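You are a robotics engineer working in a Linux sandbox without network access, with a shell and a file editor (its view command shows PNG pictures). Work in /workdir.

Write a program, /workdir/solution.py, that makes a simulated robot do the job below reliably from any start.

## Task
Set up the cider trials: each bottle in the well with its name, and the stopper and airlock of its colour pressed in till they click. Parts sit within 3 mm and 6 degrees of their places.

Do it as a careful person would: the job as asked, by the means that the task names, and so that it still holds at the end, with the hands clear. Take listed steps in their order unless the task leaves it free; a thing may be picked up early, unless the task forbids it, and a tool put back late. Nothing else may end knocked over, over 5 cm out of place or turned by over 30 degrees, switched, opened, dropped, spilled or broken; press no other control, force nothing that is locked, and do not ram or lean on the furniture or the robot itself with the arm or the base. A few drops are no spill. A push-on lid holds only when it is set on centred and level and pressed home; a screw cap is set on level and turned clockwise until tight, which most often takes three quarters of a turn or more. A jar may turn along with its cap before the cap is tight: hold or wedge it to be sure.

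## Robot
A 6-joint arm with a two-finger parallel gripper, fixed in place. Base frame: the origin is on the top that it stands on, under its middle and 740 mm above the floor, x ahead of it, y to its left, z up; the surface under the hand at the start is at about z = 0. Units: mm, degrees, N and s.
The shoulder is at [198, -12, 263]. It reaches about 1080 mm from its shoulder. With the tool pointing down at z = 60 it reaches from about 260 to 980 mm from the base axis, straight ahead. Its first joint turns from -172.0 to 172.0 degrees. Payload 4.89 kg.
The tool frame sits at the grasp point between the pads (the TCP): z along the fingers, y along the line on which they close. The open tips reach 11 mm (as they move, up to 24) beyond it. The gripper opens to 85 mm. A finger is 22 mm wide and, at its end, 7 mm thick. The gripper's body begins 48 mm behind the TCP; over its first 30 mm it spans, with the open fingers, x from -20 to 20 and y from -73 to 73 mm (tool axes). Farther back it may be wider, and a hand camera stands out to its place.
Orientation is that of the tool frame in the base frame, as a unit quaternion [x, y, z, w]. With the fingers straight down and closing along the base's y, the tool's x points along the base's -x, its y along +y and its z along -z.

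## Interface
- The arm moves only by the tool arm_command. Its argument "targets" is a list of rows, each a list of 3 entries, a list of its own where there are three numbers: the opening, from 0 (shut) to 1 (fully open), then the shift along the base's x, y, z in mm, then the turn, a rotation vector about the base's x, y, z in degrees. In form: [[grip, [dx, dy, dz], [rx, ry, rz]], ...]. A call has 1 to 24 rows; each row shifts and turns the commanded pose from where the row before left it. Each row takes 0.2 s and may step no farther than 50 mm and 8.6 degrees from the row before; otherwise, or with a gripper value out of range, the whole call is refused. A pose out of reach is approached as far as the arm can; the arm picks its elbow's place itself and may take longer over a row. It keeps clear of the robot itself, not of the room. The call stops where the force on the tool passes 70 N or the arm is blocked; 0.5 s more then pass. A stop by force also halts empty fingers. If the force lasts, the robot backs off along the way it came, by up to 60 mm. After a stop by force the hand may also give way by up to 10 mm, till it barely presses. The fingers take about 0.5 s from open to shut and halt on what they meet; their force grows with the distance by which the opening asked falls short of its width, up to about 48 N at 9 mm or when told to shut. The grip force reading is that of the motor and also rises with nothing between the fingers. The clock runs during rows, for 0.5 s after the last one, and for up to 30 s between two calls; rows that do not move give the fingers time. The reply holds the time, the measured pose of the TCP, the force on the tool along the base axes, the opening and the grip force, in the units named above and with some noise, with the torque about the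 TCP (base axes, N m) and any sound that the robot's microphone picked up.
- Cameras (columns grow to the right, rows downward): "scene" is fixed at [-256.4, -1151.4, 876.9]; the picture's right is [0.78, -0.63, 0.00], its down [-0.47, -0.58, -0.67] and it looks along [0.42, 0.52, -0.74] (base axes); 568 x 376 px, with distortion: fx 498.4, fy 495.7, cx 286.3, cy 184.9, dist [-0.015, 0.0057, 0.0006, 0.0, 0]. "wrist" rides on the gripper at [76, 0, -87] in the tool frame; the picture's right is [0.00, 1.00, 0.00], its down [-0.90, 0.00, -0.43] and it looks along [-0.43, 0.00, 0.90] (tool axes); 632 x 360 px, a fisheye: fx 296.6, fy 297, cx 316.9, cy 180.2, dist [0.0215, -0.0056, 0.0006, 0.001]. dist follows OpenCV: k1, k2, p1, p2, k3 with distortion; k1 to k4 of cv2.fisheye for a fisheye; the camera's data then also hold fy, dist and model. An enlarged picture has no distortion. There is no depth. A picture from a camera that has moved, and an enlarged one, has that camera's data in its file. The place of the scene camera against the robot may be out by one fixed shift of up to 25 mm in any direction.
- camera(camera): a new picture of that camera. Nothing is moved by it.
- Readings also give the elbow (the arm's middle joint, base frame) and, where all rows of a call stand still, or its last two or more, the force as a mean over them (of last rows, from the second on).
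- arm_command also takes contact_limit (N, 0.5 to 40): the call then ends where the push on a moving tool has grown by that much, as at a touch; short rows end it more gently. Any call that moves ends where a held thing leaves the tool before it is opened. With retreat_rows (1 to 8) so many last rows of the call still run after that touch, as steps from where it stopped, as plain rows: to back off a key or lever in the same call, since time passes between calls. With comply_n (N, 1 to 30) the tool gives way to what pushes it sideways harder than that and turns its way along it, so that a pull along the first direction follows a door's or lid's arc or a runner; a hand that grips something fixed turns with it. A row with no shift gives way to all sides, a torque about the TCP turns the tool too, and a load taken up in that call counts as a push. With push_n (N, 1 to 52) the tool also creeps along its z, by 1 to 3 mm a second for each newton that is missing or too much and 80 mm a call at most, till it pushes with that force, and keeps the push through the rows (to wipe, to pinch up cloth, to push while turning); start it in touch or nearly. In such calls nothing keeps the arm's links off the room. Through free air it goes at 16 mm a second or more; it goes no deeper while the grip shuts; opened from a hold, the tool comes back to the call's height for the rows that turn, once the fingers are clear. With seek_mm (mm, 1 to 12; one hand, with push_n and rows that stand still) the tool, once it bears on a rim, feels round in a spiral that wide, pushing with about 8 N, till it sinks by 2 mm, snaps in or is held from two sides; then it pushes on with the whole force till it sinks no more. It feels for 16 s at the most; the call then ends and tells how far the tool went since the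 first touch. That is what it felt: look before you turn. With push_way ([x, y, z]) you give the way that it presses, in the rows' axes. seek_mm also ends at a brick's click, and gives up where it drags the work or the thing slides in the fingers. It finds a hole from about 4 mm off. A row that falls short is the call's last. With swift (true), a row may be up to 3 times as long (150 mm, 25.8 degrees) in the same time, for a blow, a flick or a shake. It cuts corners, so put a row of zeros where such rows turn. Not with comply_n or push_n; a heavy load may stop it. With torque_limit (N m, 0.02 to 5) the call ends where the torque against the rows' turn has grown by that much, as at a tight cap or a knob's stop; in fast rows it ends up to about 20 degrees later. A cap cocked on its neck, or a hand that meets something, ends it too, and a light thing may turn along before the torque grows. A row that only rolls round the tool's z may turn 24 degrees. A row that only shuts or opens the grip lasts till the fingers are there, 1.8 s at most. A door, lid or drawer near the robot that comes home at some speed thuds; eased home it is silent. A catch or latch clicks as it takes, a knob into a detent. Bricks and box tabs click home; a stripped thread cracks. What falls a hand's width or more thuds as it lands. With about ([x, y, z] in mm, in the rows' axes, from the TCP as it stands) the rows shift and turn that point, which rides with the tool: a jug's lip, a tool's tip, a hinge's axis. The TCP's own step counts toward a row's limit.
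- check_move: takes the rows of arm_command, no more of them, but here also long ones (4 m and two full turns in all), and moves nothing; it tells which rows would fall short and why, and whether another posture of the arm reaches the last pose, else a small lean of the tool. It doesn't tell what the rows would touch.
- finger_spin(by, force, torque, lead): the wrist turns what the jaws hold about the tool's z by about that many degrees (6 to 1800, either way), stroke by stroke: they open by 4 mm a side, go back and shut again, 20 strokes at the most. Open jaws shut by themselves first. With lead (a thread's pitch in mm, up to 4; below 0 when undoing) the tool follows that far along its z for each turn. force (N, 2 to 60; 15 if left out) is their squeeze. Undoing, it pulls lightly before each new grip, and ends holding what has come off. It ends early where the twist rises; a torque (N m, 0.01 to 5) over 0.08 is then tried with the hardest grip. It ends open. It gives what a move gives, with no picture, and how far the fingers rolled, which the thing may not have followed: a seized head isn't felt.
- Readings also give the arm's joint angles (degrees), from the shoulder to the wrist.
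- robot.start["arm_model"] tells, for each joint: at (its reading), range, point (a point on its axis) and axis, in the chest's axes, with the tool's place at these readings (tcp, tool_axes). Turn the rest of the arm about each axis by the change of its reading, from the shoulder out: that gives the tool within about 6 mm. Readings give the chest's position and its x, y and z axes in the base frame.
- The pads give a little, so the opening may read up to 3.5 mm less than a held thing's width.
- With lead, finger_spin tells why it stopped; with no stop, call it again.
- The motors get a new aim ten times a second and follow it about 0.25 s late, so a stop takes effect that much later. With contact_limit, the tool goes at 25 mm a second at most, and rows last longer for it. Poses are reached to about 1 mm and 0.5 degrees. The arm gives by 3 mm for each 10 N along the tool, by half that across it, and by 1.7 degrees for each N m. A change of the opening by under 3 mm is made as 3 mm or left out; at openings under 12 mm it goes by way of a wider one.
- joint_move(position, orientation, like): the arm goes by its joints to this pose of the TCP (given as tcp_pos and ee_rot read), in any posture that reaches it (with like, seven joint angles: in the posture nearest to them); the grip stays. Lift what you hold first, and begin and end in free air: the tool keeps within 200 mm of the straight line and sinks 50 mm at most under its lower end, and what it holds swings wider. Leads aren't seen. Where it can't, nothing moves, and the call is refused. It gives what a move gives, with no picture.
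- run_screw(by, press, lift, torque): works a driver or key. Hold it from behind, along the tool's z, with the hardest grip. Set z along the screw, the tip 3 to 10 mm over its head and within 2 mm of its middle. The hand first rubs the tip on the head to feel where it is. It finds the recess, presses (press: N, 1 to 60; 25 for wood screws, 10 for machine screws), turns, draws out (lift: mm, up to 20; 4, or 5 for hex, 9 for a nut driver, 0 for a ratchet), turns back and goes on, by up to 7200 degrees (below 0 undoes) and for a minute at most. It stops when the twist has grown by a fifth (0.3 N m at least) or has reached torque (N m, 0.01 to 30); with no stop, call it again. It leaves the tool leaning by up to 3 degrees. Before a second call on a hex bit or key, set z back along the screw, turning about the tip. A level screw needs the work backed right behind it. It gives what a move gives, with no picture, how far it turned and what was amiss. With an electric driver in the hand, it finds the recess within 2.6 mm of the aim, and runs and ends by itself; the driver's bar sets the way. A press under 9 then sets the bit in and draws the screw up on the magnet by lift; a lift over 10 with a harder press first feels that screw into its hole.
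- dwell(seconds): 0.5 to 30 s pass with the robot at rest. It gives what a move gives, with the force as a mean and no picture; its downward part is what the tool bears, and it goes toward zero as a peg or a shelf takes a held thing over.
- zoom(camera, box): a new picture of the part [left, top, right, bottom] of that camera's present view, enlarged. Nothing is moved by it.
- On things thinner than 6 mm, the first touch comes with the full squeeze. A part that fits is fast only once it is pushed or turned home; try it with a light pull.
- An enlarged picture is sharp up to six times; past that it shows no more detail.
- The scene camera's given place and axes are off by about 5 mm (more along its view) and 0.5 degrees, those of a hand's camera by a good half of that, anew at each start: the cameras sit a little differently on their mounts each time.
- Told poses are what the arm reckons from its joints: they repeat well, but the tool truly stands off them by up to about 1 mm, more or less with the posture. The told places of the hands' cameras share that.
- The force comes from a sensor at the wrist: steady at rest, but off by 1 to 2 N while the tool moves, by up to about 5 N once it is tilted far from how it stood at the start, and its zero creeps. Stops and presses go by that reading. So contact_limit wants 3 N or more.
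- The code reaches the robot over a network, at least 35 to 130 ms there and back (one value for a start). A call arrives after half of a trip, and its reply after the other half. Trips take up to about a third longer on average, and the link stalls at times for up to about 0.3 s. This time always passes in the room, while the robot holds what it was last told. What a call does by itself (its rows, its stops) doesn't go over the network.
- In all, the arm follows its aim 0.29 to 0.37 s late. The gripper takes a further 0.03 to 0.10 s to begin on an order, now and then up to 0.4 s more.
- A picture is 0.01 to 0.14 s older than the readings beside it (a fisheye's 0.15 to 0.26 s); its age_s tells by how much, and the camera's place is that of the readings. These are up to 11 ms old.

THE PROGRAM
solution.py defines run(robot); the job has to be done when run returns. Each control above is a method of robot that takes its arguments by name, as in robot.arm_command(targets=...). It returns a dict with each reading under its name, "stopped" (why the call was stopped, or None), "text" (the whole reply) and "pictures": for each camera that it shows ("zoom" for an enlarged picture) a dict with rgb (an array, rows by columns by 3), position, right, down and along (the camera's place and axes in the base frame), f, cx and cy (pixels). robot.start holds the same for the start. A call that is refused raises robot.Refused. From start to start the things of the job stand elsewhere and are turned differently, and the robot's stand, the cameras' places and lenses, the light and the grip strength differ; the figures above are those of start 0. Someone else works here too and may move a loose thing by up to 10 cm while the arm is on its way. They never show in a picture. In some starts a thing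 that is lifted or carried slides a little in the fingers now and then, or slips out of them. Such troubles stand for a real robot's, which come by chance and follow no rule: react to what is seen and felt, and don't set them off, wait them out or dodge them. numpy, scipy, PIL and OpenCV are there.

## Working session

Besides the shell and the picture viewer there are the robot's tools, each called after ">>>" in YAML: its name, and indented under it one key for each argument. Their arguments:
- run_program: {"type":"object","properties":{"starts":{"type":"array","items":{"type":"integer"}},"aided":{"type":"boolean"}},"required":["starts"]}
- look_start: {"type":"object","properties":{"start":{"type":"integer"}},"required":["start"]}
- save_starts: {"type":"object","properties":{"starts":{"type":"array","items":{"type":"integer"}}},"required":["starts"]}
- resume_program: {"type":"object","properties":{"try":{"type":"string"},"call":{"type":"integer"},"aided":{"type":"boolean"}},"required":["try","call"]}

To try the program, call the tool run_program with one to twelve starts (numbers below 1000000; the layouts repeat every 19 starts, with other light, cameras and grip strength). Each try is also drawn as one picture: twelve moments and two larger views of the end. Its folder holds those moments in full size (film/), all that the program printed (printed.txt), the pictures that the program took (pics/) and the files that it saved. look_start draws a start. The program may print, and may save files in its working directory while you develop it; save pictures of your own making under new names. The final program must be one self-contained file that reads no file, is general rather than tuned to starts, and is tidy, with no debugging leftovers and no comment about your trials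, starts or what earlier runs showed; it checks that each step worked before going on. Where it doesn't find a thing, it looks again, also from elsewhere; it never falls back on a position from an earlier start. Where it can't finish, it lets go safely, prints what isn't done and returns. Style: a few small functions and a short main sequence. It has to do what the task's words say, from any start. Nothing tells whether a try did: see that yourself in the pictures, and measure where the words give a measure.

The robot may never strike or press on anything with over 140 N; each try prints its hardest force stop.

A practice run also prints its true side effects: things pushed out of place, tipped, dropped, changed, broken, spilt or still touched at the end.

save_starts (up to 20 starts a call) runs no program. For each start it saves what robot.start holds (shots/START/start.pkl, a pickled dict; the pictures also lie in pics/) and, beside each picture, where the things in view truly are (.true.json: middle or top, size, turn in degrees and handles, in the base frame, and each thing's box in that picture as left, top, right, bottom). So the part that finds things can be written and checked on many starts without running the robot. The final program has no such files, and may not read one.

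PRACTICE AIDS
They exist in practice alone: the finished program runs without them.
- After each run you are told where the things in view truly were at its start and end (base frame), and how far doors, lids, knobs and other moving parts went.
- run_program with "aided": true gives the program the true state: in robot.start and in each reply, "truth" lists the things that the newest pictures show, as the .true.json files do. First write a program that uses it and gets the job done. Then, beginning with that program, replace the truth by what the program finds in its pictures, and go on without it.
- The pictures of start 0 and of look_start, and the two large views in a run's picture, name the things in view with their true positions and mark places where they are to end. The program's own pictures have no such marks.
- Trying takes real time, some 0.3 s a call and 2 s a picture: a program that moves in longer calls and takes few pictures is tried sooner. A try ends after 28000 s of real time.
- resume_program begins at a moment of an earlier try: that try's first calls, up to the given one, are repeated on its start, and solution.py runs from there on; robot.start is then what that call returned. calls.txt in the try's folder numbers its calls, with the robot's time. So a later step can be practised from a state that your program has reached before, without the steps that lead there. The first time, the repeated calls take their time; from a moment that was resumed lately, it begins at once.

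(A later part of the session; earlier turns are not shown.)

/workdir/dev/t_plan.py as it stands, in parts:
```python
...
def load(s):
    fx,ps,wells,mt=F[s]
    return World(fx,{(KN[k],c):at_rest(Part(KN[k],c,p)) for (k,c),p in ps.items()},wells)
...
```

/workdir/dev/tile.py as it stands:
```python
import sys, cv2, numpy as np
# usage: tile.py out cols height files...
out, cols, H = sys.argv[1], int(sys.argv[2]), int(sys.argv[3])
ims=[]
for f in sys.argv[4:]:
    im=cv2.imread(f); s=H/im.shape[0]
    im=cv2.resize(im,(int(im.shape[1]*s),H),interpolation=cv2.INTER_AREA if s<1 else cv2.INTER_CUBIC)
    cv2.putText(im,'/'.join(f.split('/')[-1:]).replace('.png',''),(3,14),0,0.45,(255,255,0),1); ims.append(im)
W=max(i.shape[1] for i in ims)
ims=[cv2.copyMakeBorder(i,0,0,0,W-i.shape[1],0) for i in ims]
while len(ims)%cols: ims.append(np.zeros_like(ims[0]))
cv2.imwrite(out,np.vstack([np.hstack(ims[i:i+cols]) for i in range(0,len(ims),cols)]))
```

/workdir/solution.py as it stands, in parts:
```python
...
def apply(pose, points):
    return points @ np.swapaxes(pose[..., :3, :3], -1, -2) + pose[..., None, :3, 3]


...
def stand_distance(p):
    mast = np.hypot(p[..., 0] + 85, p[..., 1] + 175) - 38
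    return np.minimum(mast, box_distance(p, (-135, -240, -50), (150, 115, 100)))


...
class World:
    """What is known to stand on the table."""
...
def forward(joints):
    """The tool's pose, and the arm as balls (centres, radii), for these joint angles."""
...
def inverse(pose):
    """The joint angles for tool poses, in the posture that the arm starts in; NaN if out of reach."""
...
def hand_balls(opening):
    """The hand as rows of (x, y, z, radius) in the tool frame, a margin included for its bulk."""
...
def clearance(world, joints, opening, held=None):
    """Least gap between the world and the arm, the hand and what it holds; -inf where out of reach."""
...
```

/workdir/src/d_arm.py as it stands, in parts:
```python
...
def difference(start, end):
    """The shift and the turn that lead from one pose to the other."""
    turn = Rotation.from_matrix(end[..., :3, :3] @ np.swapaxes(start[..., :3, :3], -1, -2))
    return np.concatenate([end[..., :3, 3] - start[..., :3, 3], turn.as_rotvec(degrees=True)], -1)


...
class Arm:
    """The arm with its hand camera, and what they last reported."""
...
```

```bash
cd /workdir && wc -l src/*.py dev/trace.py; cut -c1-200 runs/014_start1/trace.txt | head -190
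```

```text
  366 src/a_model.py
  267 src/b_vision.py
  149 src/c_fit.py
  109 src/d_arm.py
   87 src/e_plan.py
  142 src/f_look.py
  219 src/g_job.py
   83 dev/trace.py
 1422 total
[21 36s] measure_rack sup0.88 [ 253.8 -500.8    0.2] [ 0.8  0.4 -4.4  0.1  0.  -0.1] {'red': -90.0, 'yellow': 0.0, 'green': 90.0} 
[21 36s] find_part red bottle 0.44 err[-0.8 -0.5 -0.5] tilt0/0 
[21 36s] find_part yellow bottle 0.50 err[-1.7 -1.2 -0.5] tilt0/0 
[21 36s] find_part green bottle 0.53 err[-1.2 -1.3 -0.5] tilt0/0 
[21 36s] find_part red airlock 0.68 err[-1.6 -0.5  3.1] tilt93/89 
[21 36s] find_part yellow airlock 0.70 err[-0.6 -0.7  0. ] tilt88/89 
[21 36s] find_part green airlock 0.74 err[-0.6 -1.1  0.8] tilt90/89 
[21 36s] find_part red stopper 0.72 err[ 0.4 -3.3  1.6] tilt17/0 
[21 36s] find_part yellow stopper 0.78 err[-1.  -1.1  0. ] tilt0/0 
[21 36s] find_part green stopper 0.80 err[-1.9 -1.   0. ] tilt0/0 
[26 57s] find_part green bottle 0.58 err[-1.  -1.5 -0.5] tilt0/0 
[26 57s] best_transfer green bottle c20 w28+16 phi0 tilt0 (7.5s)
[29 70s] sight_part green bottle moved[-0.6  1.  -0.2] sup0.62 err[-1.7 -0.5 -0.7] tilt0/0 
[32 76s]     cmd {'contact_limit': 8.0} [136.0, -614.0, 137.3] F [-0.1, -0.1, 0.3] w 45.1 0.0   
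[34 79s] pick w28.3 g51.2 F[-0.2  0.1 -4.3] 
[36 90s] hover c5 
[37 90s]   held [ 2.2 -0.6  2.   0.2  3.9  0. ] sup0.52 w28.3 g50.8  err[-1.2 -1.1 -2.4] tilt4/1
[37 90s] measure_seat [-0.4 -0.3  0. ] sup0.92 
[41 99s]     cmd {'contact_limit': 8.0} [251.8, -593.2, 145.7] F [0.0, 0.1, -0.9] w 28.3 50.6   
[41 99s] enter True left[-0.2  0.  -1.8] F[ 0.   0.1 -0.9] 
[43 102s] insert True 
[44 102s] sight_part green bottle moved[-1.  -0.9  3.2] sup0.54 err[-3.1 -1.8  2.7] tilt0/0 
[44 102s] install green bottle done=True
 (12.7s)
[49 109s] find_part yellow bottle 0.66 err[-1.  -0.8 -0.5] tilt0/0 
[49 109s] best_transfer yellow bottle c19 w28+16 phi0 tilt0 (6.8s)
[53 127s] sight_part yellow bottle moved[0.3 0.8 0.6] sup0.63 err[-0.7 -0.1  0.1] tilt0/0 
[56 132s]     cmd {'contact_limit': 8.0} [425.3, -262.8, 137.6] F [-0.2, -0.3, 0.1] w 44.9 0.2   
[58 136s] pick w28.8 g50.4 F[ 0.1  0.1 -4. ] 
[59 139s] hover c5 
[60 139s]   held [ 1.  -0.9 10.4  0.1  5.6  0.5] sup0.54 w28.8 g50.4  err[-0.7 -0.4 -9.8] tilt6/0
[60 139s] measure_seat [0.1 0.1 0. ] sup0.95 
[62 146s]     cmd {'contact_limit': 8.0} [253.1, -494.1, 171.3] F [0.2, -0.2, -2.0] w 28.8 51.0  stopped in row 2: TOUCH 
[63 151s]     cmd {'push_n': 14, 'seek_mm': 5, 'push_way': [0, 0, -1]} [252.8, -494.5, 146.6] F [0.1, 0.2, -1.6] w 28.8 51.1  stopped in row 3: it sank and bears again, or is held from two sides clock
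tcp_pos: [252.8, -494.5, 146.6]
ee_rot: [0.662, 0.748, -0.018, 0.037]
contact_force: [0.1, 0.2, -1.6]
mean force: [0.58, 1.02, 3.59]
wrist_torque: [0.02, 0.03, 0.01]
gripper_width: 28.8
grasp_force: 51.1
joint angles: [-84.0, 17.5, 0.0, 119.8, 141.8, 88.6, -0.9]
elbow: [80.0, -126.0, 667.7]
joints allow a turn about the tool's z of: [170.0, -170.0]
the tool went since the first touch:
[63 151s] enter True left[-0.4 -0.7 -8.7] F[0.6 1.  3.6] 
[65 154s] insert True 
[66 154s] sight_part yellow bottle moved[ 0.5 -0.3 -0.2] sup0.53 err[-0.6 -1.1 -0.5] tilt0/0 
[66 154s] install yellow bottle done=True
 (12.2s)
[71 160s] find_part red bottle 0.60 err[-0.3 -0.9 -0.5] tilt0/0 
[71 160s] best_transfer red bottle c19 w28+16 phi0 tilt0 (7.1s)
[74 172s] sight_part red bottle moved[-1.  -1.4 -0.6] sup0.77 err[-1.3 -2.3 -1.1] tilt1/0 
[76 177s]     cmd {'contact_limit': 8.0} [378.6, -360.4, 136.2] F [0.0, 0.2, 0.2] w 45.1 0.0   
[78 180s] pick w28.8 g50.8 F[ 0.3 -0.3 -3.9] 
[79 183s] hover c5 
[80 183s]   held [-1.  -0.7  0.4  0.3 -0.9  0. ] sup0.56 w28.8 g50.5  err[-1.4 -3.7 -0.5] tilt1/1
[80 183s] measure_seat [0.3 0.4 0. ] sup0.83 
[84 192s]     cmd {'contact_limit': 8.0} [254.9, -410.9, 167.7] F [0.2, 0.2, -3.9] w 28.8 50.5  stopped in row 2: TOUCH 
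[85 211s]     cmd {'push_n': 14, 'seek_mm': 5, 'push_way': [0, 0, -1]} [254.8, -406.2, 143.8] F [-2.9, -1.3, 4.7] w 28.3 48.4   clock: 210.8
tcp_pos: [254.8, -406.2, 143.8]
ee_rot: [0.664, 0.748, -0.001, -0.01]
contact_force: [-2.9, -1.3, 4.7]
mean force: [0.11, 0.02, 3.75]
wrist_torque: [-0.06, 0.32, 0.04]
gripper_width: 28.3
grasp_force: 48.4
joint angles: [-81.2, 10.2, 0.0, 128.4, 137.9, 90.8, 2.0]
elbow: [78.0, -73.1, 681.1]
joints allow a turn about the tool's z of: [170.0, -170.0]
the tool went since the first touch:
[85 211s] enter True left[-0.1  4.2 -1.7] F[0.1 0.  3.8] 
[87 214s] insert True 
[88 214s] sight_part red bottle moved[-0.2  0.4  0.8] sup0.64 err[-1.4 -0.5  0.6] tilt0/0 
[88 214s] install red bottle done=True
 (12.1s)
[93 220s] find_part green stopper 0.91 err[-1.  -1.2  0. ] tilt0/0 
[93 220s]   has_moved green airlock False 0.31  err[-0.6 -1.1  0.8] tilt90/89
[93 220s] best_transfer green stopper c31 w28+16 phi0 tilt0 
[96 230s] sight_part green stopper moved[-0.7  0.4  0.8] sup0.89 err[-1.8 -0.8  0.8] tilt0/0 
[98 235s]     cmd {'contact_limit': 8.0} [374.4, -687.0, 40.4] F [0.1, 0.1, 0.3] w 44.9 0.2   
[99 236s]     cmd {} [374.5, -687.1, 39.9] F [-0.1, 0.2, 0.4] w 25.9 7.0  stopped in row 3: the held thing left the tool 
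[100 238s] pick w25.9 g5.9 F[-0.2  0.2 -1. ] 
[101 243s] hover c17 
[102 243s]   held [-2.   0.1 -0.4 -0.1 -0.4  0. ] sup0.86 w25.9 g6.0  err[-0.5 -0.8  0.9] tilt1/0
[102 243s] measure_seat [0.6 0.7 0. ] sup0.69 
[104 247s]     cmd {'contact_limit': 8.0} [256.5, -589.4, 170.0] F [-0.1, 0.7, 1.0] w 28.8 18.1  stopped in row 3: TOUCH 
[104 247s] enter True left[ 0.9 -0.3  1.8] F[-0.1  0.7  1. ] 
[107 250s]     cmd {} [256.6, -589.7, 169.9] F [-0.5, 2.5, 9.3] w 28.8 48.8   
[108 251s]     cmd {} [256.5, -590.1, 169.9] F [-0.6, 3.5, 13.9] w 28.8 48.9   
[109 252s]     cmd {} [256.2, -589.9, 169.8] F [-0.1, 4.1, 18.2] w 28.8 48.6   
[110 253s]     cmd {} [256.4, -590.0, 169.7] F [-0.8, 4.7, 22.3] w 28.8 48.1   
[111 254s]     cmd {} [256.6, -590.9, 168.9] F [-0.9, 5.1, 25.1] w 28.8 49.3 snap  
[114 260s] insert True 
[115 260s] sight_part green stopper moved[1.3 2.4 3.4] sup0.83 err[0.2 0.4 3.4] tilt0/0 
[115 260s] install green stopper done=True
 (4.7s)
[120 266s] find_part yellow stopper 0.91 err[-1.2 -2.   0. ] tilt0/0 
[120 266s] best_transfer yellow stopper c35 w28+16 phi10 tilt10 
[123 275s] sight_part yellow stopper moved[0.2 1.5 0.9] sup0.88 err[-0.9 -0.5  0.9] tilt0/0 
[126 281s]     cmd {'contact_limit': 8.0} [190.3, -919.1, 41.4] F [0.0, 0.2, 0.9] w 44.4 0.0   
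[128 284s] pick w26.8 g4.5 F[0.5 0.4 0. ] 
[129 288s] hover c15 
[130 288s]   held [-0.3  1.   0.3 -0.6  0.8  0.1] sup0.77 w26.8 g4.8  err[-0.5 -0.9  0.5] tilt1/1
[130 288s] measure_seat [ 0.6 -0.5  0. ] sup0.78 
[134 295s]     cmd {'contact_limit': 8.0} [257.7, -500.5, 171.7] F [1.5, -0.3, 1.9] w 28.8 17.8  stopped in row 3: TOUCH 
[134 295s] enter True left[0.1 0.1 1.8] F[ 1.5 -0.3  1.9] 
[137 298s]     cmd {} [258.0, -500.8, 171.6] F [0.2, 2.0, 11.3] w 28.8 48.5   
[138 299s]     cmd {} [258.1, -501.0, 171.6] F [-0.1, 3.0, 15.7] w 28.8 48.3   
[139 300s]     cmd {} [258.0, -500.8, 171.5] F [0.7, 4.1, 20.5] w 28.8 48.4   
[140 301s]     cmd {} [258.0, -501.0, 170.6] F [0.7, 4.7, 23.2] w 28.8 48.8 snap  
[143 305s] insert True 
[144 305s] sight_part yellow stopper moved[ 2.1 -0.2  2.2] sup0.72 err[ 1.  -1.2  2.4] tilt0/0 
[144 305s] install yellow stopper done=True
 (3.9s)
[149 310s] find_part red stopper 0.87 err[-1.7 -1.7  0. ] tilt0/0 
[149 310s] best_transfer red stopper c34 w28+16 phi0 tilt0 
[152 319s] sight_part red stopper moved[0.5 1.  0.7] sup0.79 err[-1.2 -0.7  0.7] tilt0/0 
[154 323s]     cmd {'contact_limit': 8.0} [220.8, -668.3, 41.9] F [0.0, -0.3, 0.9] w 42.4 0.1   
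[156 326s] pick w26.4 g3.9 F[ 0.3  0.3 -0.9] 
[157 330s] hover c12 
[158 330s]   held [ 2.1 -0.7  0.3  0.4 -0.2  0. ] sup0.86 w26.4 g3.7  err[-2.2 -0.6  1.1] tilt1/1
[158 330s] measure_seat [-1.  0.  0.] sup0.44 
[162 336s]     cmd {'contact_limit': 8.0} [254.6, -410.5, 171.4] F [0.5, 0.8, 0.1] w 27.6 13.8  stopped in row 3: TOUCH 
[162 336s] enter True left[-0.1  0.3  0.6] F[0.5 0.8 0.1] 
[166 341s]     cmd {} [254.8, -410.8, 170.9] F [-0.3, 3.5, 13.7] w 27.6 48.2   
[167 342s]     cmd {} [255.0, -411.5, 170.7] F [-0.3, 4.4, 18.4] w 27.6 48.3   
[168 342s]     cmd {} [254.8, -411.2, 170.0] F [0.6, 4.9, 21.8] w 27.6 48.2 snap  
[171 347s] insert True 
[172 347s] sight_part red stopper moved[-1.5  0.1  2.5] sup0.77 err[-2.6 -0.9  2.8] tilt0/0 
[172 347s] install red stopper done=True
 (4.5s)
[177 353s] find_part green airlock 0.82 err[-1.3 -0.6  0.5] tilt89/89 
[177 353s] best_transfer green airlock c28 w31+16 phi70 tilt19 
[180 360s] sight_part green airlock moved[ 0.4  0.3 -0.3] sup0.88 err[-0.9 -0.4  0.2] tilt90/89 
[184 367s]     cmd {'contact_limit': 8.0} [132.0, -776.5, 35.2] F [0.9, -0.2, 2.1] w 47.5 0.2   
[186 371s] pick w31.9 g50.4 F[ 0.7 -0.1  1.2] 
[188 377s] hover c13 
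[189 377s]   held [-0.9 -0.6 -0.5  0.3 -0.2  0.2] sup0.84 w31.9 g50.1  err[-0.4 -0.4  0.1] tilt0/1
[189 377s] measure_seat [-0.   2.5  0. ] sup0.71 
[191 382s]     cmd {'contact_limit': 8.0} [247.8, -571.5, 192.6] F [-0.1, 1.8, 4.2] w 31.9 49.8  stopped in row 3: TOUCH 
[191 382s] enter True left[ 0.1 -0.5  1.2] F[-0.1  1.8  4.2] 
[194 385s]     cmd {} [247.8, -571.2, 192.2] F [-0.2, 2.1, 12.8] w 31.9 50.0   
[195 386s]     cmd {} [248.0, -570.7, 191.9] F [-0.1, 2.0, 18.0] w 31.9 50.3   
[196 387s]     cmd {} [248.0, -570.4, 191.6] F [-0.2, 1.8, 23.0] w 31.9 49.8   
[197 388s]     cmd {} [247.8, -570.3, 191.4] F [0.0, 1.4, 26.0] w 31.9 50.6   
[198 389s]     cmd {} [248.1, -571.4, 190.5] F [0.8, 2.2, 30.8] w 31.9 50.2 snap  
[201 393s] insert True 
[202 393s] sight_part green airlock moved[0.1 1.5 0.2] sup0.80 err[-0.9 -0.6  0.2] tilt0/0 
[202 393s] install green airlock done=True
 (3.6s)
[207 401s] find_part yellow airlock 0.88 err[-0.9 -0.5  0.1] tilt88/89 
[207 401s] best_transfer yellow airlock c32 w31+16 phi80 tilt9 
[211 414s] sight_part yellow airlock moved[0.2 0.2 0.5] sup0.86 err[-0.7 -0.3  0.6] tilt89/89 
[213 418s]     cmd {'contact_limit': 8.0} [120.0, -521.8, 36.2] F [-0.1, 0.8, -0.8] w 48.4 0.0   
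[215 422s] pick w31.6 g50.1 F[ 0.   0.5 -1.7] 
[216 428s] hover c17 
[217 428s]   held [ 0.2 -0.4  1.3  0.2  2.2 -0.2] sup0.77 w31.6 g50.1  err[-1.2 -1.   0.2] tilt3/0
[217 428s] measure_seat [1.2 1.8 0. ] sup0.70 
[220 434s]     cmd {'contact_limit': 8.0} [263.4, -480.3, 198.9] F [1.6, -0.3, 8.1] w 31.6 50.3  stopped in row 3: TOUCH 
[220 434s] enter True left[-0.3 -0.3  1.9] F[ 1.6 -0.3  8.1] 
[222 436s]     cmd {} [263.4, -480.2, 198.7] F [1.3, 0.4, 12.9] w 31.6 49.8   
[223 437s]     cmd {} [263.4, -480.0, 198.6] F [1.7, 0.2, 18.7] w 31.6 49.1   
[224 438s]     cmd {} [263.4, -479.8, 198.4] F [1.8, -0.6, 23.0] w 31.6 50.3   
[225 439s]     cmd {} [263.5, -479.6, 198.2] F [1.6, -0.3, 29.3] w 31.6 50.5   
[226 440s]     cmd {} [263.4, -479.6, 197.8] F [-0.7, 0.7, 34.2] w 31.9 50.0   
[227 441s]     cmd {} [263.1, -480.3, 197.0] F [0.3, -2.9, 40.2] w 31.9 49.9 snap  
[230 445s]     cmd {} [279.7, -441.2, 203.4] F [1.2, 0.4, 5.1] w 47.2 0.0   clock: 444.8
tcp_pos: [279.7, -441.2, 203.4]
ee_rot: [0.627, 0.415, -0.549, 0.366]
contact_force: [1.2, 0.4, 5.1]
wrist_torque: [0.71, -0.24, -0.01]
gripper_width: 47.2
grasp_force: 0.0
joint angles: [-55.7, 51.2, 0.0, 128.4, 255.9, 146.3, 11.6]
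elbow: [252.0, -269.0, 530.1]
out of reach, approached as far as the arm can: row 3 (row 3: the arm would meet the robot's body; short by 13.0 mm and 0.0 
[230 445s] insert True 
[231 445s] sight_part yellow airlock moved[ 0.8  0.3 -0.2] sup0.86 err[-1.2 -1.8 -0. ] tilt0/0 
[231 445s] install yellow airlock done=True
 (4.0s)
[237 455s] find_part red airlock 0.90 err[-1.2 -1.6  0.4] tilt89/89 
[237 455s] best_transfer red airlock c28 w31+16 phi70 tilt19 
[240 464s] sight_part red airlock moved[0.2 0.7 0.2] sup0.91 err[-1.  -0.9  0.6] tilt88/89 
[243 470s]     cmd {'contact_limit': 8.0} [366.9, -447.2, 32.7] F [0.2, 0.0, -0.8] w 47.2 0.0   
[245 474s] pick w31.9 g50.2 F[ 0.4  0.3 -1.7] 
[246 479s] hover c13 
[247 479s]   held [-0.6 -0.4  0.9  0.4 -0.3 -0.8] sup0.82 w31.9 g50.5  err[-0.3 -0.4 -0.1] tilt1/1
[247 479s] measure_seat [0.6 1.4 0. ] sup0.75 
[250 484s]     cmd {'contact_limit': 8.0} [257.0, -393.8, 206.7] F [0.5, 0.6, 3.8] w 31.9 49.8  stopped in row 2: TOUCH 
```

```bash
cd /workdir && cut -c1-200 runs/014_start1/trace.txt | sed -n 191,215p; cd runs/014_start1; python3 ../../dev/tile.py ../../dev/t.png 5 330 $(ls v*held.jpg) $(ls v*sight.jpg | head -6)
```

```text
[251 488s]     cmd {'push_n': 14, 'seek_mm': 5, 'push_way': [0, 0, -1]} [257.0, -393.4, 191.7] F [0.8, 0.9, 7.5] w 31.9 50.0  stopped in row 3: it sank and bears again, or is held from two sides clock
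tcp_pos: [257.0, -393.4, 191.7]
ee_rot: [0.616, 0.525, -0.44, 0.389]
contact_force: [0.8, 0.9, 7.5]
mean force: [0.38, -0.27, 10.92]
wrist_torque: [0.65, 0.02, 0.02]
gripper_width: 31.9
grasp_force: 50.0
joint angles: [-64.0, 46.9, 0.0, 147.5, 262.9, 122.3, 12.9]
elbow: [202.0, -276.0, 554.1]
out of reach, approached as far as the arm can: row 3 (row 3: the arm would meet the robot's 
[251 488s] enter True left[-0.2 -0.2  0.7] F[ 0.4 -0.3 10.9] 
[253 490s]     cmd {} [257.0, -393.3, 191.6] F [0.6, 0.5, 11.4] w 31.9 49.3   
[254 491s]     cmd {} [257.0, -393.3, 191.6] F [0.7, 0.3, 11.5] w 31.9 49.6   
[255 492s]     cmd {} [257.0, -393.3, 191.6] F [0.8, 0.4, 11.7] w 31.9 49.9   
[256 493s]     cmd {} [257.0, -393.3, 191.6] F [0.7, 0.2, 11.4] w 31.9 49.3   
[257 494s]     cmd {} [257.0, -393.3, 191.6] F [0.6, 0.2, 11.7] w 31.9 49.5   
[258 495s]     cmd {} [257.0, -393.3, 191.6] F [0.7, 0.2, 11.7] w 31.9 49.7   
[259 496s]     cmd {} [257.0, -393.3, 191.6] F [0.9, 0.4, 11.9] w 31.9 50.3   
[260 497s]     cmd {} [257.0, -393.3, 191.6] F [0.6, 0.4, 11.3] w 31.9 49.9   
[261 498s]     cmd {} [257.0, -393.3, 191.6] F [0.7, 0.5, 11.4] w 31.9 50.0   
[262 499s]     cmd {} [257.0, -393.3, 191.6] F [0.7, 0.4, 11.8] w 31.9 49.9   
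[263 500s]     cmd {} [257.0, -393.3, 191.6] F [0.7, 0.3, 11.5] w 31.9 49.3   
[264 501s]     cmd {} [257.0, -393.3, 191.6] F [0.7, 0.4, 11.8] w 31.9 49.7   
[267 506s] insert False 
```

View /workdir/dev/t.png

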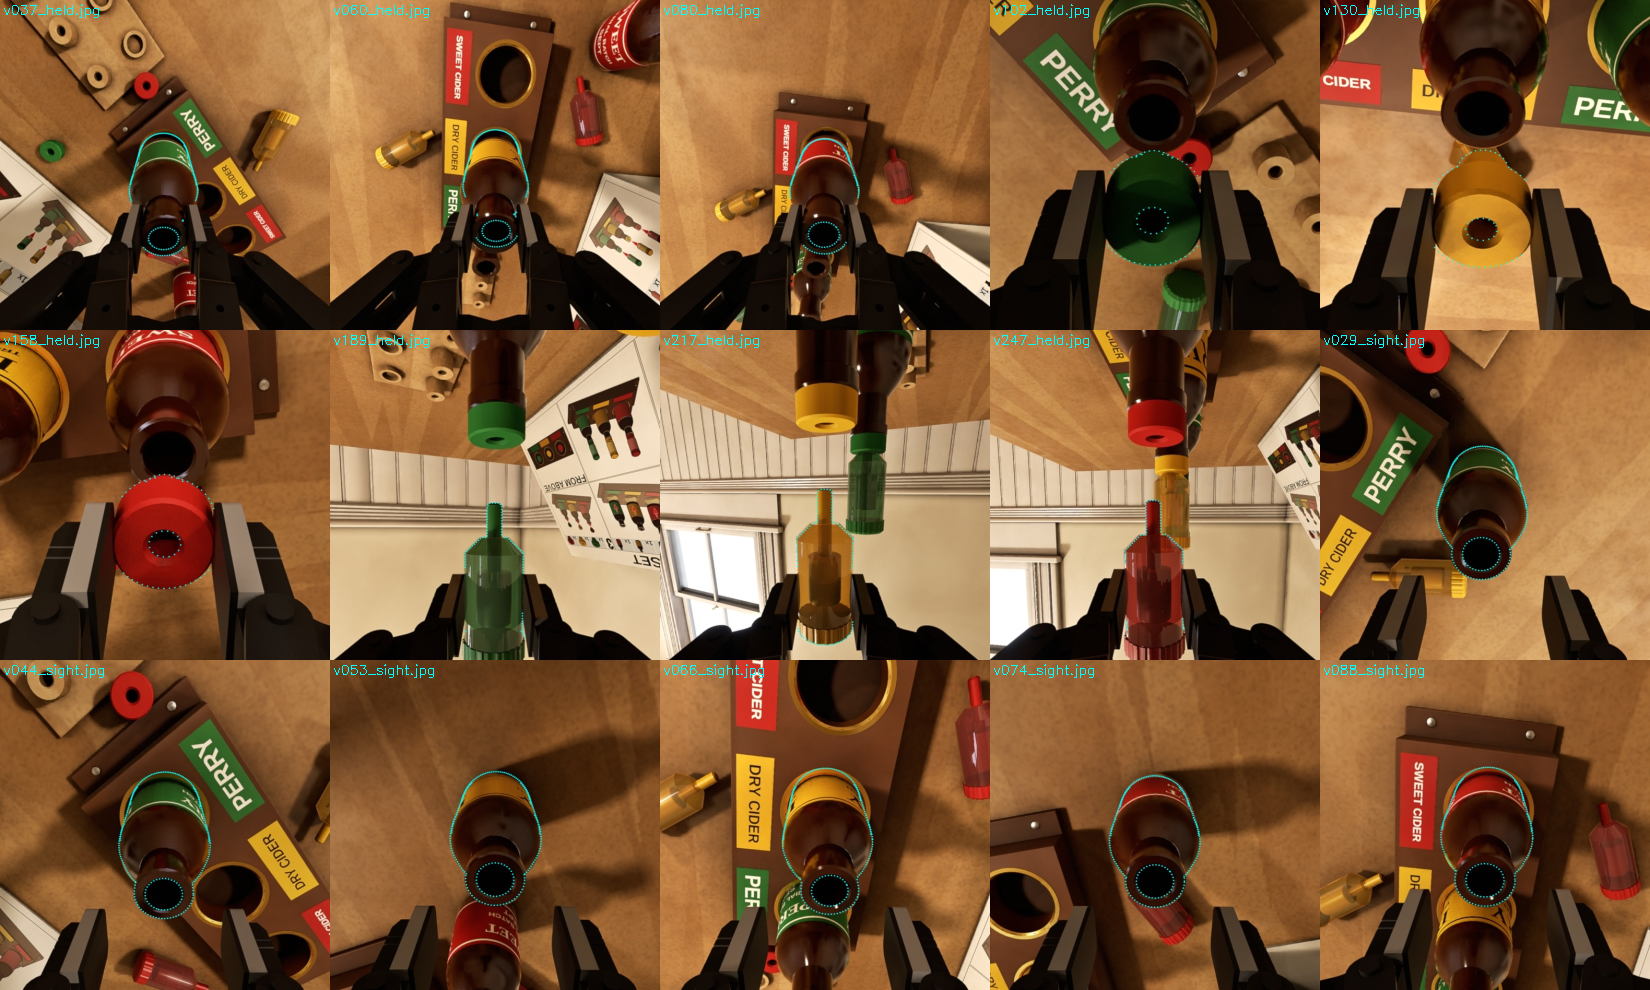

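```bash
cd /workdir && cat > dev/probe.py <<'EOF'


import pickle
def run(robot):
    arm=Arm(robot); rng=np.random.default_rng(0); out=[]
    W=World({},{},{},floor=40)
    while len(out)<700:
        q=rng.uniform((-100,0,70,100,25,-160),(-20,75,157,265,155,160)); T=forward(q)[0]
        if not (100<T[2,3]<420) or np.isnan(inverse(T)[0]) or clearance(W,q[None],40)[0]<0: continue
        poses=forward(np.linspace(arm.joints,q,13))[0]; poses[0]=arm.pose
        st=difference(poses[:-1],poses[1:])
        try: r=robot.check_move(targets=[[.5,s[:3].tolist(),s[3:].tolist()] for s in st])
        except robot.Refused as e: print(e); continue
        out.append((q,arm.joints,r['text']))
    pickle.dump(out,open('probe.pkl','wb'))
EOF
cat src/a_model.py src/b_vision.py src/d_arm.py dev/probe.py > solution.py
cd runs/014_start1; python3 ../../dev/tile.py ../../dev/t.png 2 900 v053_sight.jpg v037_held.jpg
```

```text
(no output)
```

>>> run_program:
  starts: [1]
  aided: true

```text
start 1: the program ran to its end; ended at 81 s after 701 calls; force stops 0; side effects: none; picture: runs/015_start1/film.png
truly, at the start (base frame, mm): sweet cider bottle middle [379.0, -359.0, 68.0], turned 102.0 degrees; dry cider bottle middle [426.0, -263.0, 68.0], turned 77.0 degrees; perry bottle middle [138.0, -613.0, 68.0], turned 138.0 degrees; red stopper middle [222.0, -668.0, 13.0], turned -153.0 degrees; red airlock middle [363.0, -436.0, 16.0], turned 116.0 degrees; yellow stopper middle [192.0, -921.0, 13.0], turned 152.0 degrees; yellow airlock middle [135.0, -511.0, 16.0], turned 34.0 degrees; green stopper middle [376.0, -686.0, 13.0], turned 79.0 degrees; green airlock middle [124.0, -786.0, 16.0], turned -135.0 degrees; airlock board middle [235.0, -765.0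, 13.0], turned -90.0 degrees; leaflet middle [528.0, -727.0, 133.0], turned -88.0 degrees
truly, at the end (base frame, mm): sweet cider bottle middle [379.0, -359.0, 68.0], turned 102.0 degrees; dry cider bottle middle [426.0, -263.0, 68.0], turned 77.0 degrees; perry bottle middle [138.0, -613.0, 68.0], turned 138.0 degrees; red stopper middle [222.0, -668.0, 13.0], turned -153.0 degrees; red airlock middle [363.0, -436.0, 16.0], turned 116.0 degrees; yellow stopper middle [192.0, -921.0, 13.0], turned 152.0 degrees; yellow airlock middle [135.0, -511.0, 16.0], turned 34.0 degrees; green stopper middle [376.0, -686.0, 13.0], turned 79.0 degrees; green airlock middle [124.0, -786.0, 16.0], turned -135.0 degrees; airlock board middle [235.0, -765.0, 13.0], turned -90.0 degrees; leaflet middle [528.0, -727.0, 133.0], turned -88.0 degrees
```

View /workdir/dev/t.png

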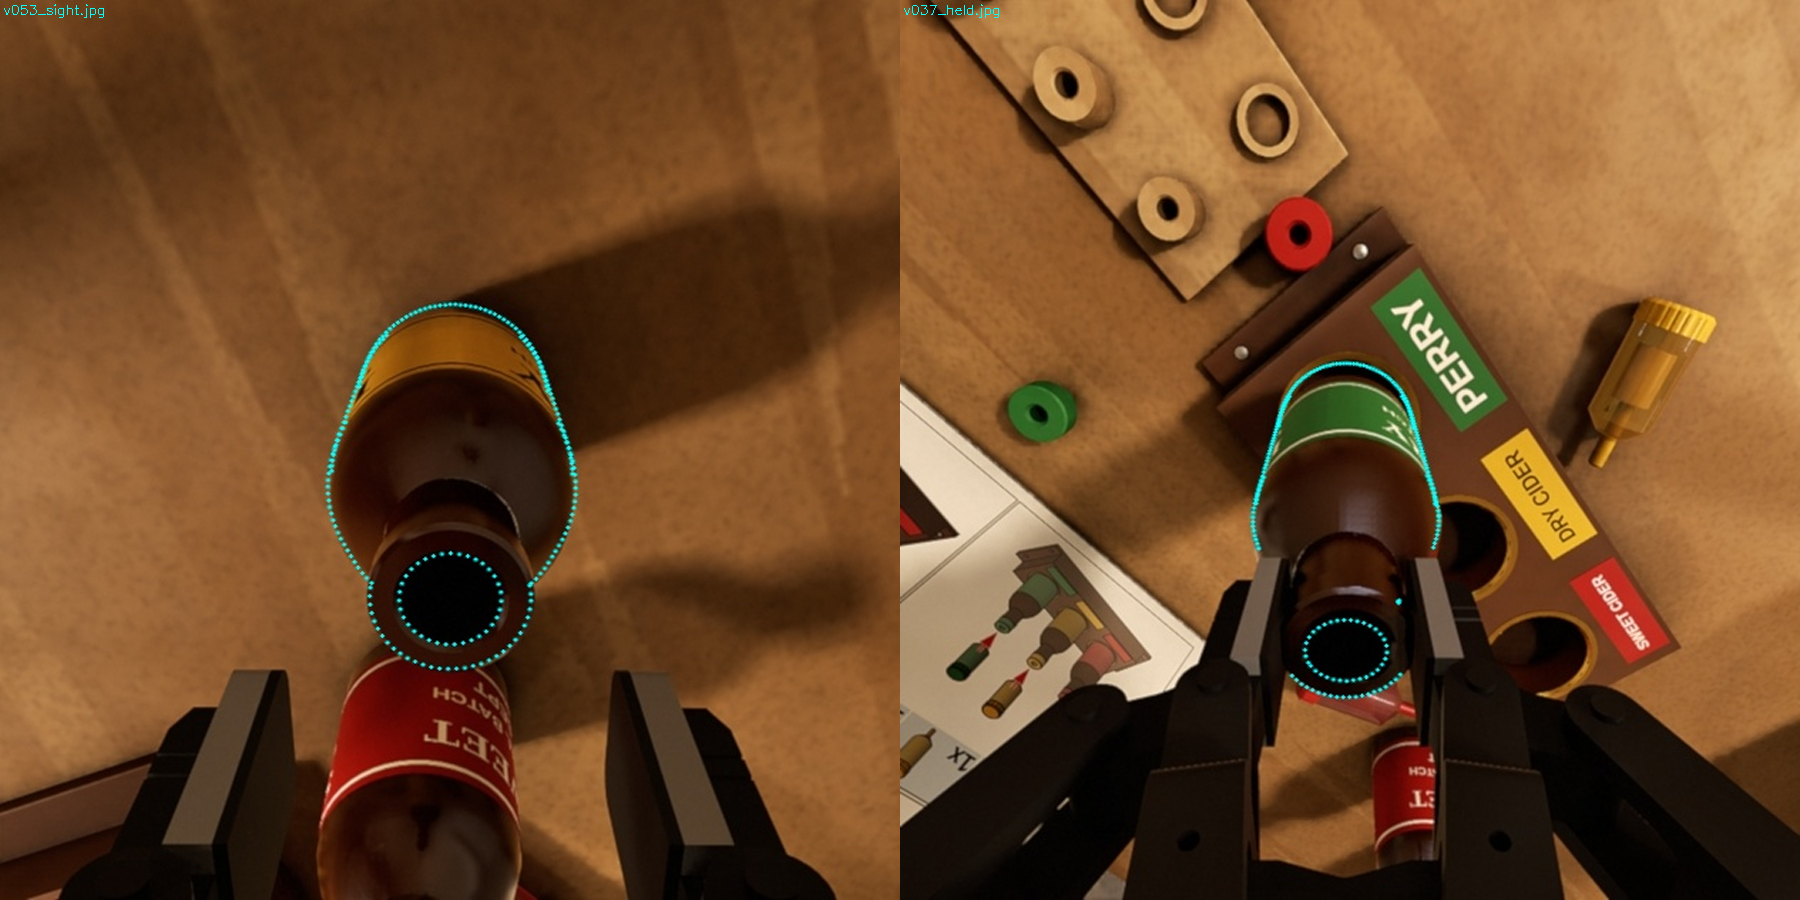

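```bash
cd /workdir && cat > dev/t_probe.py <<'EOF'
from lib import *
import re,collections
P=pickle.load(open('runs/015_start1/probe.pkl','rb'))
c=collections.Counter(re.sub(r'[\d.]+','N',t)[:260] for q,q0,t in P)
for k,v in c.most_common(8): print(v,repr(k))
for q,q0,t in [p for p in P if 'body' in p[2]][:3]: print(q,t)
EOF
python3 dev/t_probe.py
```

```text
684 'every row is in reach'
3 "would fall short: row N (row N: the arm would meet the robot's body; short by N mm and N degrees; no clear posture reaches the last pose from here; it does with the tool turned by [-N, N, N] degrees about the base axes)"
3 "would fall short: row N (row N: the arm would meet the robot's body; short by N mm and N degrees; no clear posture reaches the last pose from here; it does with the tool turned by [N, -N, -N] degrees about the base axes)"
3 "would fall short: row N (row N: the arm would meet the robot's body; short by N mm and N degrees; another posture of the arm reaches the last pose)"
2 "would fall short: row N, N (row N: the arm would meet the robot's body; short by N mm and N degrees; no clear posture reaches the last pose from here; it does with the tool turned by [N, N, -N] degrees about the base axes)"
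2 "would fall short: row N (row N: the arm would meet the robot's body; short by N mm and N degrees; no clear posture reaches the last pose from here; it does with the tool turned by [-N, -N, N] degrees about the base axes)"
1 "would fall short: row N, N (row N: the arm would meet the robot's body; short by N mm and N degrees; another posture of the arm reaches the last pose)"
1 "would fall short: row N (row N: the arm would meet the robot's body; short by N mm and N degrees; no clear posture reaches the last pose from here; it does with the tool turned by [N, -N, N] degrees about the base axes)"
[-85.49  35.22 156.32 102.62  73.23 -53.02] would fall short: row 12 (row 12: the arm would meet the robot's body; short by 22.0 mm and 3.0 degrees; no clear posture reaches the last pose from here; it does with the tool turned by [-2.0, 1.0, 15.0] degrees about the base axes)
[-97.27   9.99 142.45 213.34 152.62  82.08] would fall short: row 12 (row 12: the arm would meet the robot's body; short by 9.0 mm and 4.0 degrees; no clear posture reaches the last pose from here; it does with the tool turned by [5.0, -11.0, -8.0] degrees about the base axes)
[-80.14  22.14 106.23 159.87 147.13  47.09] would fall short: row 12 (row 12: the arm would meet the robot's body; short by 3.0 mm and 3.0 degrees; no clear posture reaches the last pose from here; it does with the tool turned by [9.0, -6.0, -10.0] degrees about the base axes)
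```

```bash
cd /workdir && cat >> dev/t_probe.py <<'EOF'
print()
bad=[(q,t) for q,q0,t in P if 'body' in t]+[(np.array([-55.7,51.2,128.4,255.9,146.3,11.6]),'short by 0 '),(np.array([-64.0,46.9,147.5,262.9,122.3,12.9]),'short by 0 ')]
for q,t in sorted(bad,key=lambda p:p[0][3]):
    T,c,r=forward(q); hb=hand_balls(42); H=apply(T,hb[:,:3])
    d=np.linalg.norm(H[:,None]-c[None,:16],axis=-1)-hb[:,3:]-r[:16]; i,j=np.unravel_index(d.argmin(),d.shape)
    print(q.round(),re.search(r'short by (\S+)',t).group(1),'hand-arm',d.min().round(),i,j,'stand',(stand_distance(c)-r).min().round(),(stand_distance(c)-r).argmin(),'cam',(np.linalg.norm(H[0]-c[:10],axis=-1).min()-75).round())
good=[q for q,q0,t in P if 'body' not in t]; G=[]
for q in good:
    T,c,r=forward(q); hb=hand_balls(42); H=apply(T,hb[:,:3])
    d=np.linalg.norm(H[:,None]-c[None,:16],axis=-1)-hb[:,3:]-r[:16]; i,j=np.unravel_index(d.argmin(),d.shape); G.append((d.min().round(),i,j,(stand_distance(c)-r).min().round(),q.round()))
for g in sorted(G,key=lambda g:g[0])[:14]: print('ok',*g)
for g in sorted(G,key=lambda g:g[3])[:6]: print('ok',*g)
for g in sorted(G,key=lambda g:-g[4][3])[:14]: print('ok',*g)
EOF
python3 dev/t_probe.py | tail -n +12
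```

```text
[-85.  35. 156. 103.  73. -53.] 22.0 hand-arm 108.0 4 9 stand 11.0 20 cam 122.0
[-39.  39. 102. 132. 150.  33.] 7.0 hand-arm 35.0 3 9 stand 267.0 10 cam 43.0
[ -88.   26.  102.  142.  150. -144.] 9.0 hand-arm 35.0 3 9 stand 69.0 10 cam 96.0
[ -23.   27.  100.  143.  150. -140.] 51.0 hand-arm 34.0 56 9 stand 251.0 10 cam 92.0
[-97.  33. 112. 152. 153.  51.] 4.0 hand-arm 27.0 107 9 stand 45.0 10 cam 59.0
[-49.  39. 123. 157. 153.  81.] 7.0 hand-arm 32.0 3 9 stand 162.0 16 cam 93.0
[-80.  22. 106. 160. 147.  47.] 3.0 hand-arm 36.0 107 9 stand 90.0 10 cam 67.0
[-48.  35. 107. 178. 155.  46.] 28.0 hand-arm 27.0 107 9 stand 220.0 10 cam 49.0
[ -69.   38.  122.  193.  154. -120.] 25.0 hand-arm 26.0 56 9 stand 143.0 16 cam 68.0
[-97.  10. 142. 213. 153.  82.] 9.0 hand-arm 32.0 3 9 stand 43.0 16 cam 94.0
[ -59.   63.   73.  238.  150. -129.] 7.0 hand-arm 20.0 4 7 stand 246.0 15 cam 26.0
[ -95.   49.   89.  250.  153. -145.] 41.0 hand-arm 2.0 3 7 stand 99.0 10 cam 8.0
[ -90.   21.  149.  255.  149. -156.] 35.0 hand-arm 3.0 4 7 stand 58.0 16 cam 17.0
[-44.  54. 155. 255.  28.  93.] 4.0 hand-arm 104.0 4 15 stand 25.0 16 cam 220.0
[-56.  51. 128. 256. 146.  12.] 0 hand-arm 5.0 4 7 stand 59.0 16 cam 22.0
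[-76.  46.  92. 260. 152.  64.] 49.0 hand-arm -12.0 6 6 stand 164.0 10 cam 72.0
[-29.  61. 147. 261. 155.  83.] 8.0 hand-arm -22.0 6 6 stand 26.0 16 cam 76.0
[-64.  47. 148. 263. 122.  13.] 0 hand-arm 30.0 4 7 stand 28.0 16 cam 74.0
ok 4.0 6 8 130.0 [-28.  25. 153. 248. 152. 148.]
ok 6.0 0 9 64.0 [-93.   8. 137. 179. 135. -40.]
ok 7.0 0 9 113.0 [-71.  10. 151. 123. 148. -66.]
ok 8.0 0 9 134.0 [-65.  25. 137. 222. 134. -47.]
ok 9.0 0 9 41.0 [-93.  24. 151. 178. 141. -13.]
ok 9.0 0 7 242.0 [-45.  38. 109. 243. 142. -91.]
ok 10.0 0 6 194.0 [ -57.   40.  115.  261.  132. -108.]
ok 10.0 0 9 267.0 [-43.  58.  82. 239. 133. -37.]
ok 11.0 0 9 143.0 [-46.   3. 140. 199. 133. -51.]
ok 11.0 4 7 145.0 [-76.  41. 109. 254. 144.  75.]
ok 12.0 0 9 146.0 [-54.  26. 136. 181. 132. -47.]
ok 12.0 0 9 187.0 [-25.  14. 147. 220. 132. -46.]
ok 14.0 0 7 32.0 [-96.  43. 140. 222. 150. -87.]
ok 16.0 6 8 167.0 [-68.  53. 109. 244. 146. 114.]
ok 136.0 4 9 18.0 [-99.  16. 152. 138.  29.  53.]
ok 104.0 4 7 18.0 [ -99.   41.  152.  246.   67. -108.]
ok 135.0 4 9 22.0 [-99.   3. 154. 123.  32. 151.]
ok 31.0 6 8 23.0 [-97.  44. 146. 234. 140. 125.]
ok 28.0 0 9 27.0 [-76.  54. 130. 252. 124. -36.]
ok 130.0 4 8 31.0 [-99.  37. 145. 223.  36.  90.]
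ok 112.0 4 7 176.0 [-28.  31. 137. 265.  35.  66.]
ok 116.0 4 7 180.0 [-79.  55.  91. 264.  26.  -7.]
ok 90.0 4 7 54.0 [-92.  37. 146. 263.  69. -33.]
ok 109.0 4 7 257.0 [-59.  59.  75. 263.  44.  51.]
ok 115.0 4 7 55.0 [ -57.   54.  127.  263.   29. -112.]
ok 109.0 4 7 72.0 [-59.  43. 132. 263.  43. 112.]
ok 41.0 4 7 99.0 [-51.  29. 157. 262. 114.  48.]
ok 31.0 4 7 142.0 [-54.  27. 136. 262. 123. 132.]
ok 64.0 4 7 226.0 [ -23.   33.  129.  262.   96. -158.]
ok 76.0 4 7 159.0 [-44.  26. 138. 262.  85. -71.]
ok 57.0 4 7 249.0 [-49.  64.  75. 262. 102. -64.]
ok 94.0 4 7 80.0 [-92.  40. 120. 262.  65.  16.]
ok 71.0 4 7 99.0 [-32.  32. 155. 261.  90.  81.]
ok 106.0 4 7 140.0 [-22.  53. 133. 261.  49. 128.]
```

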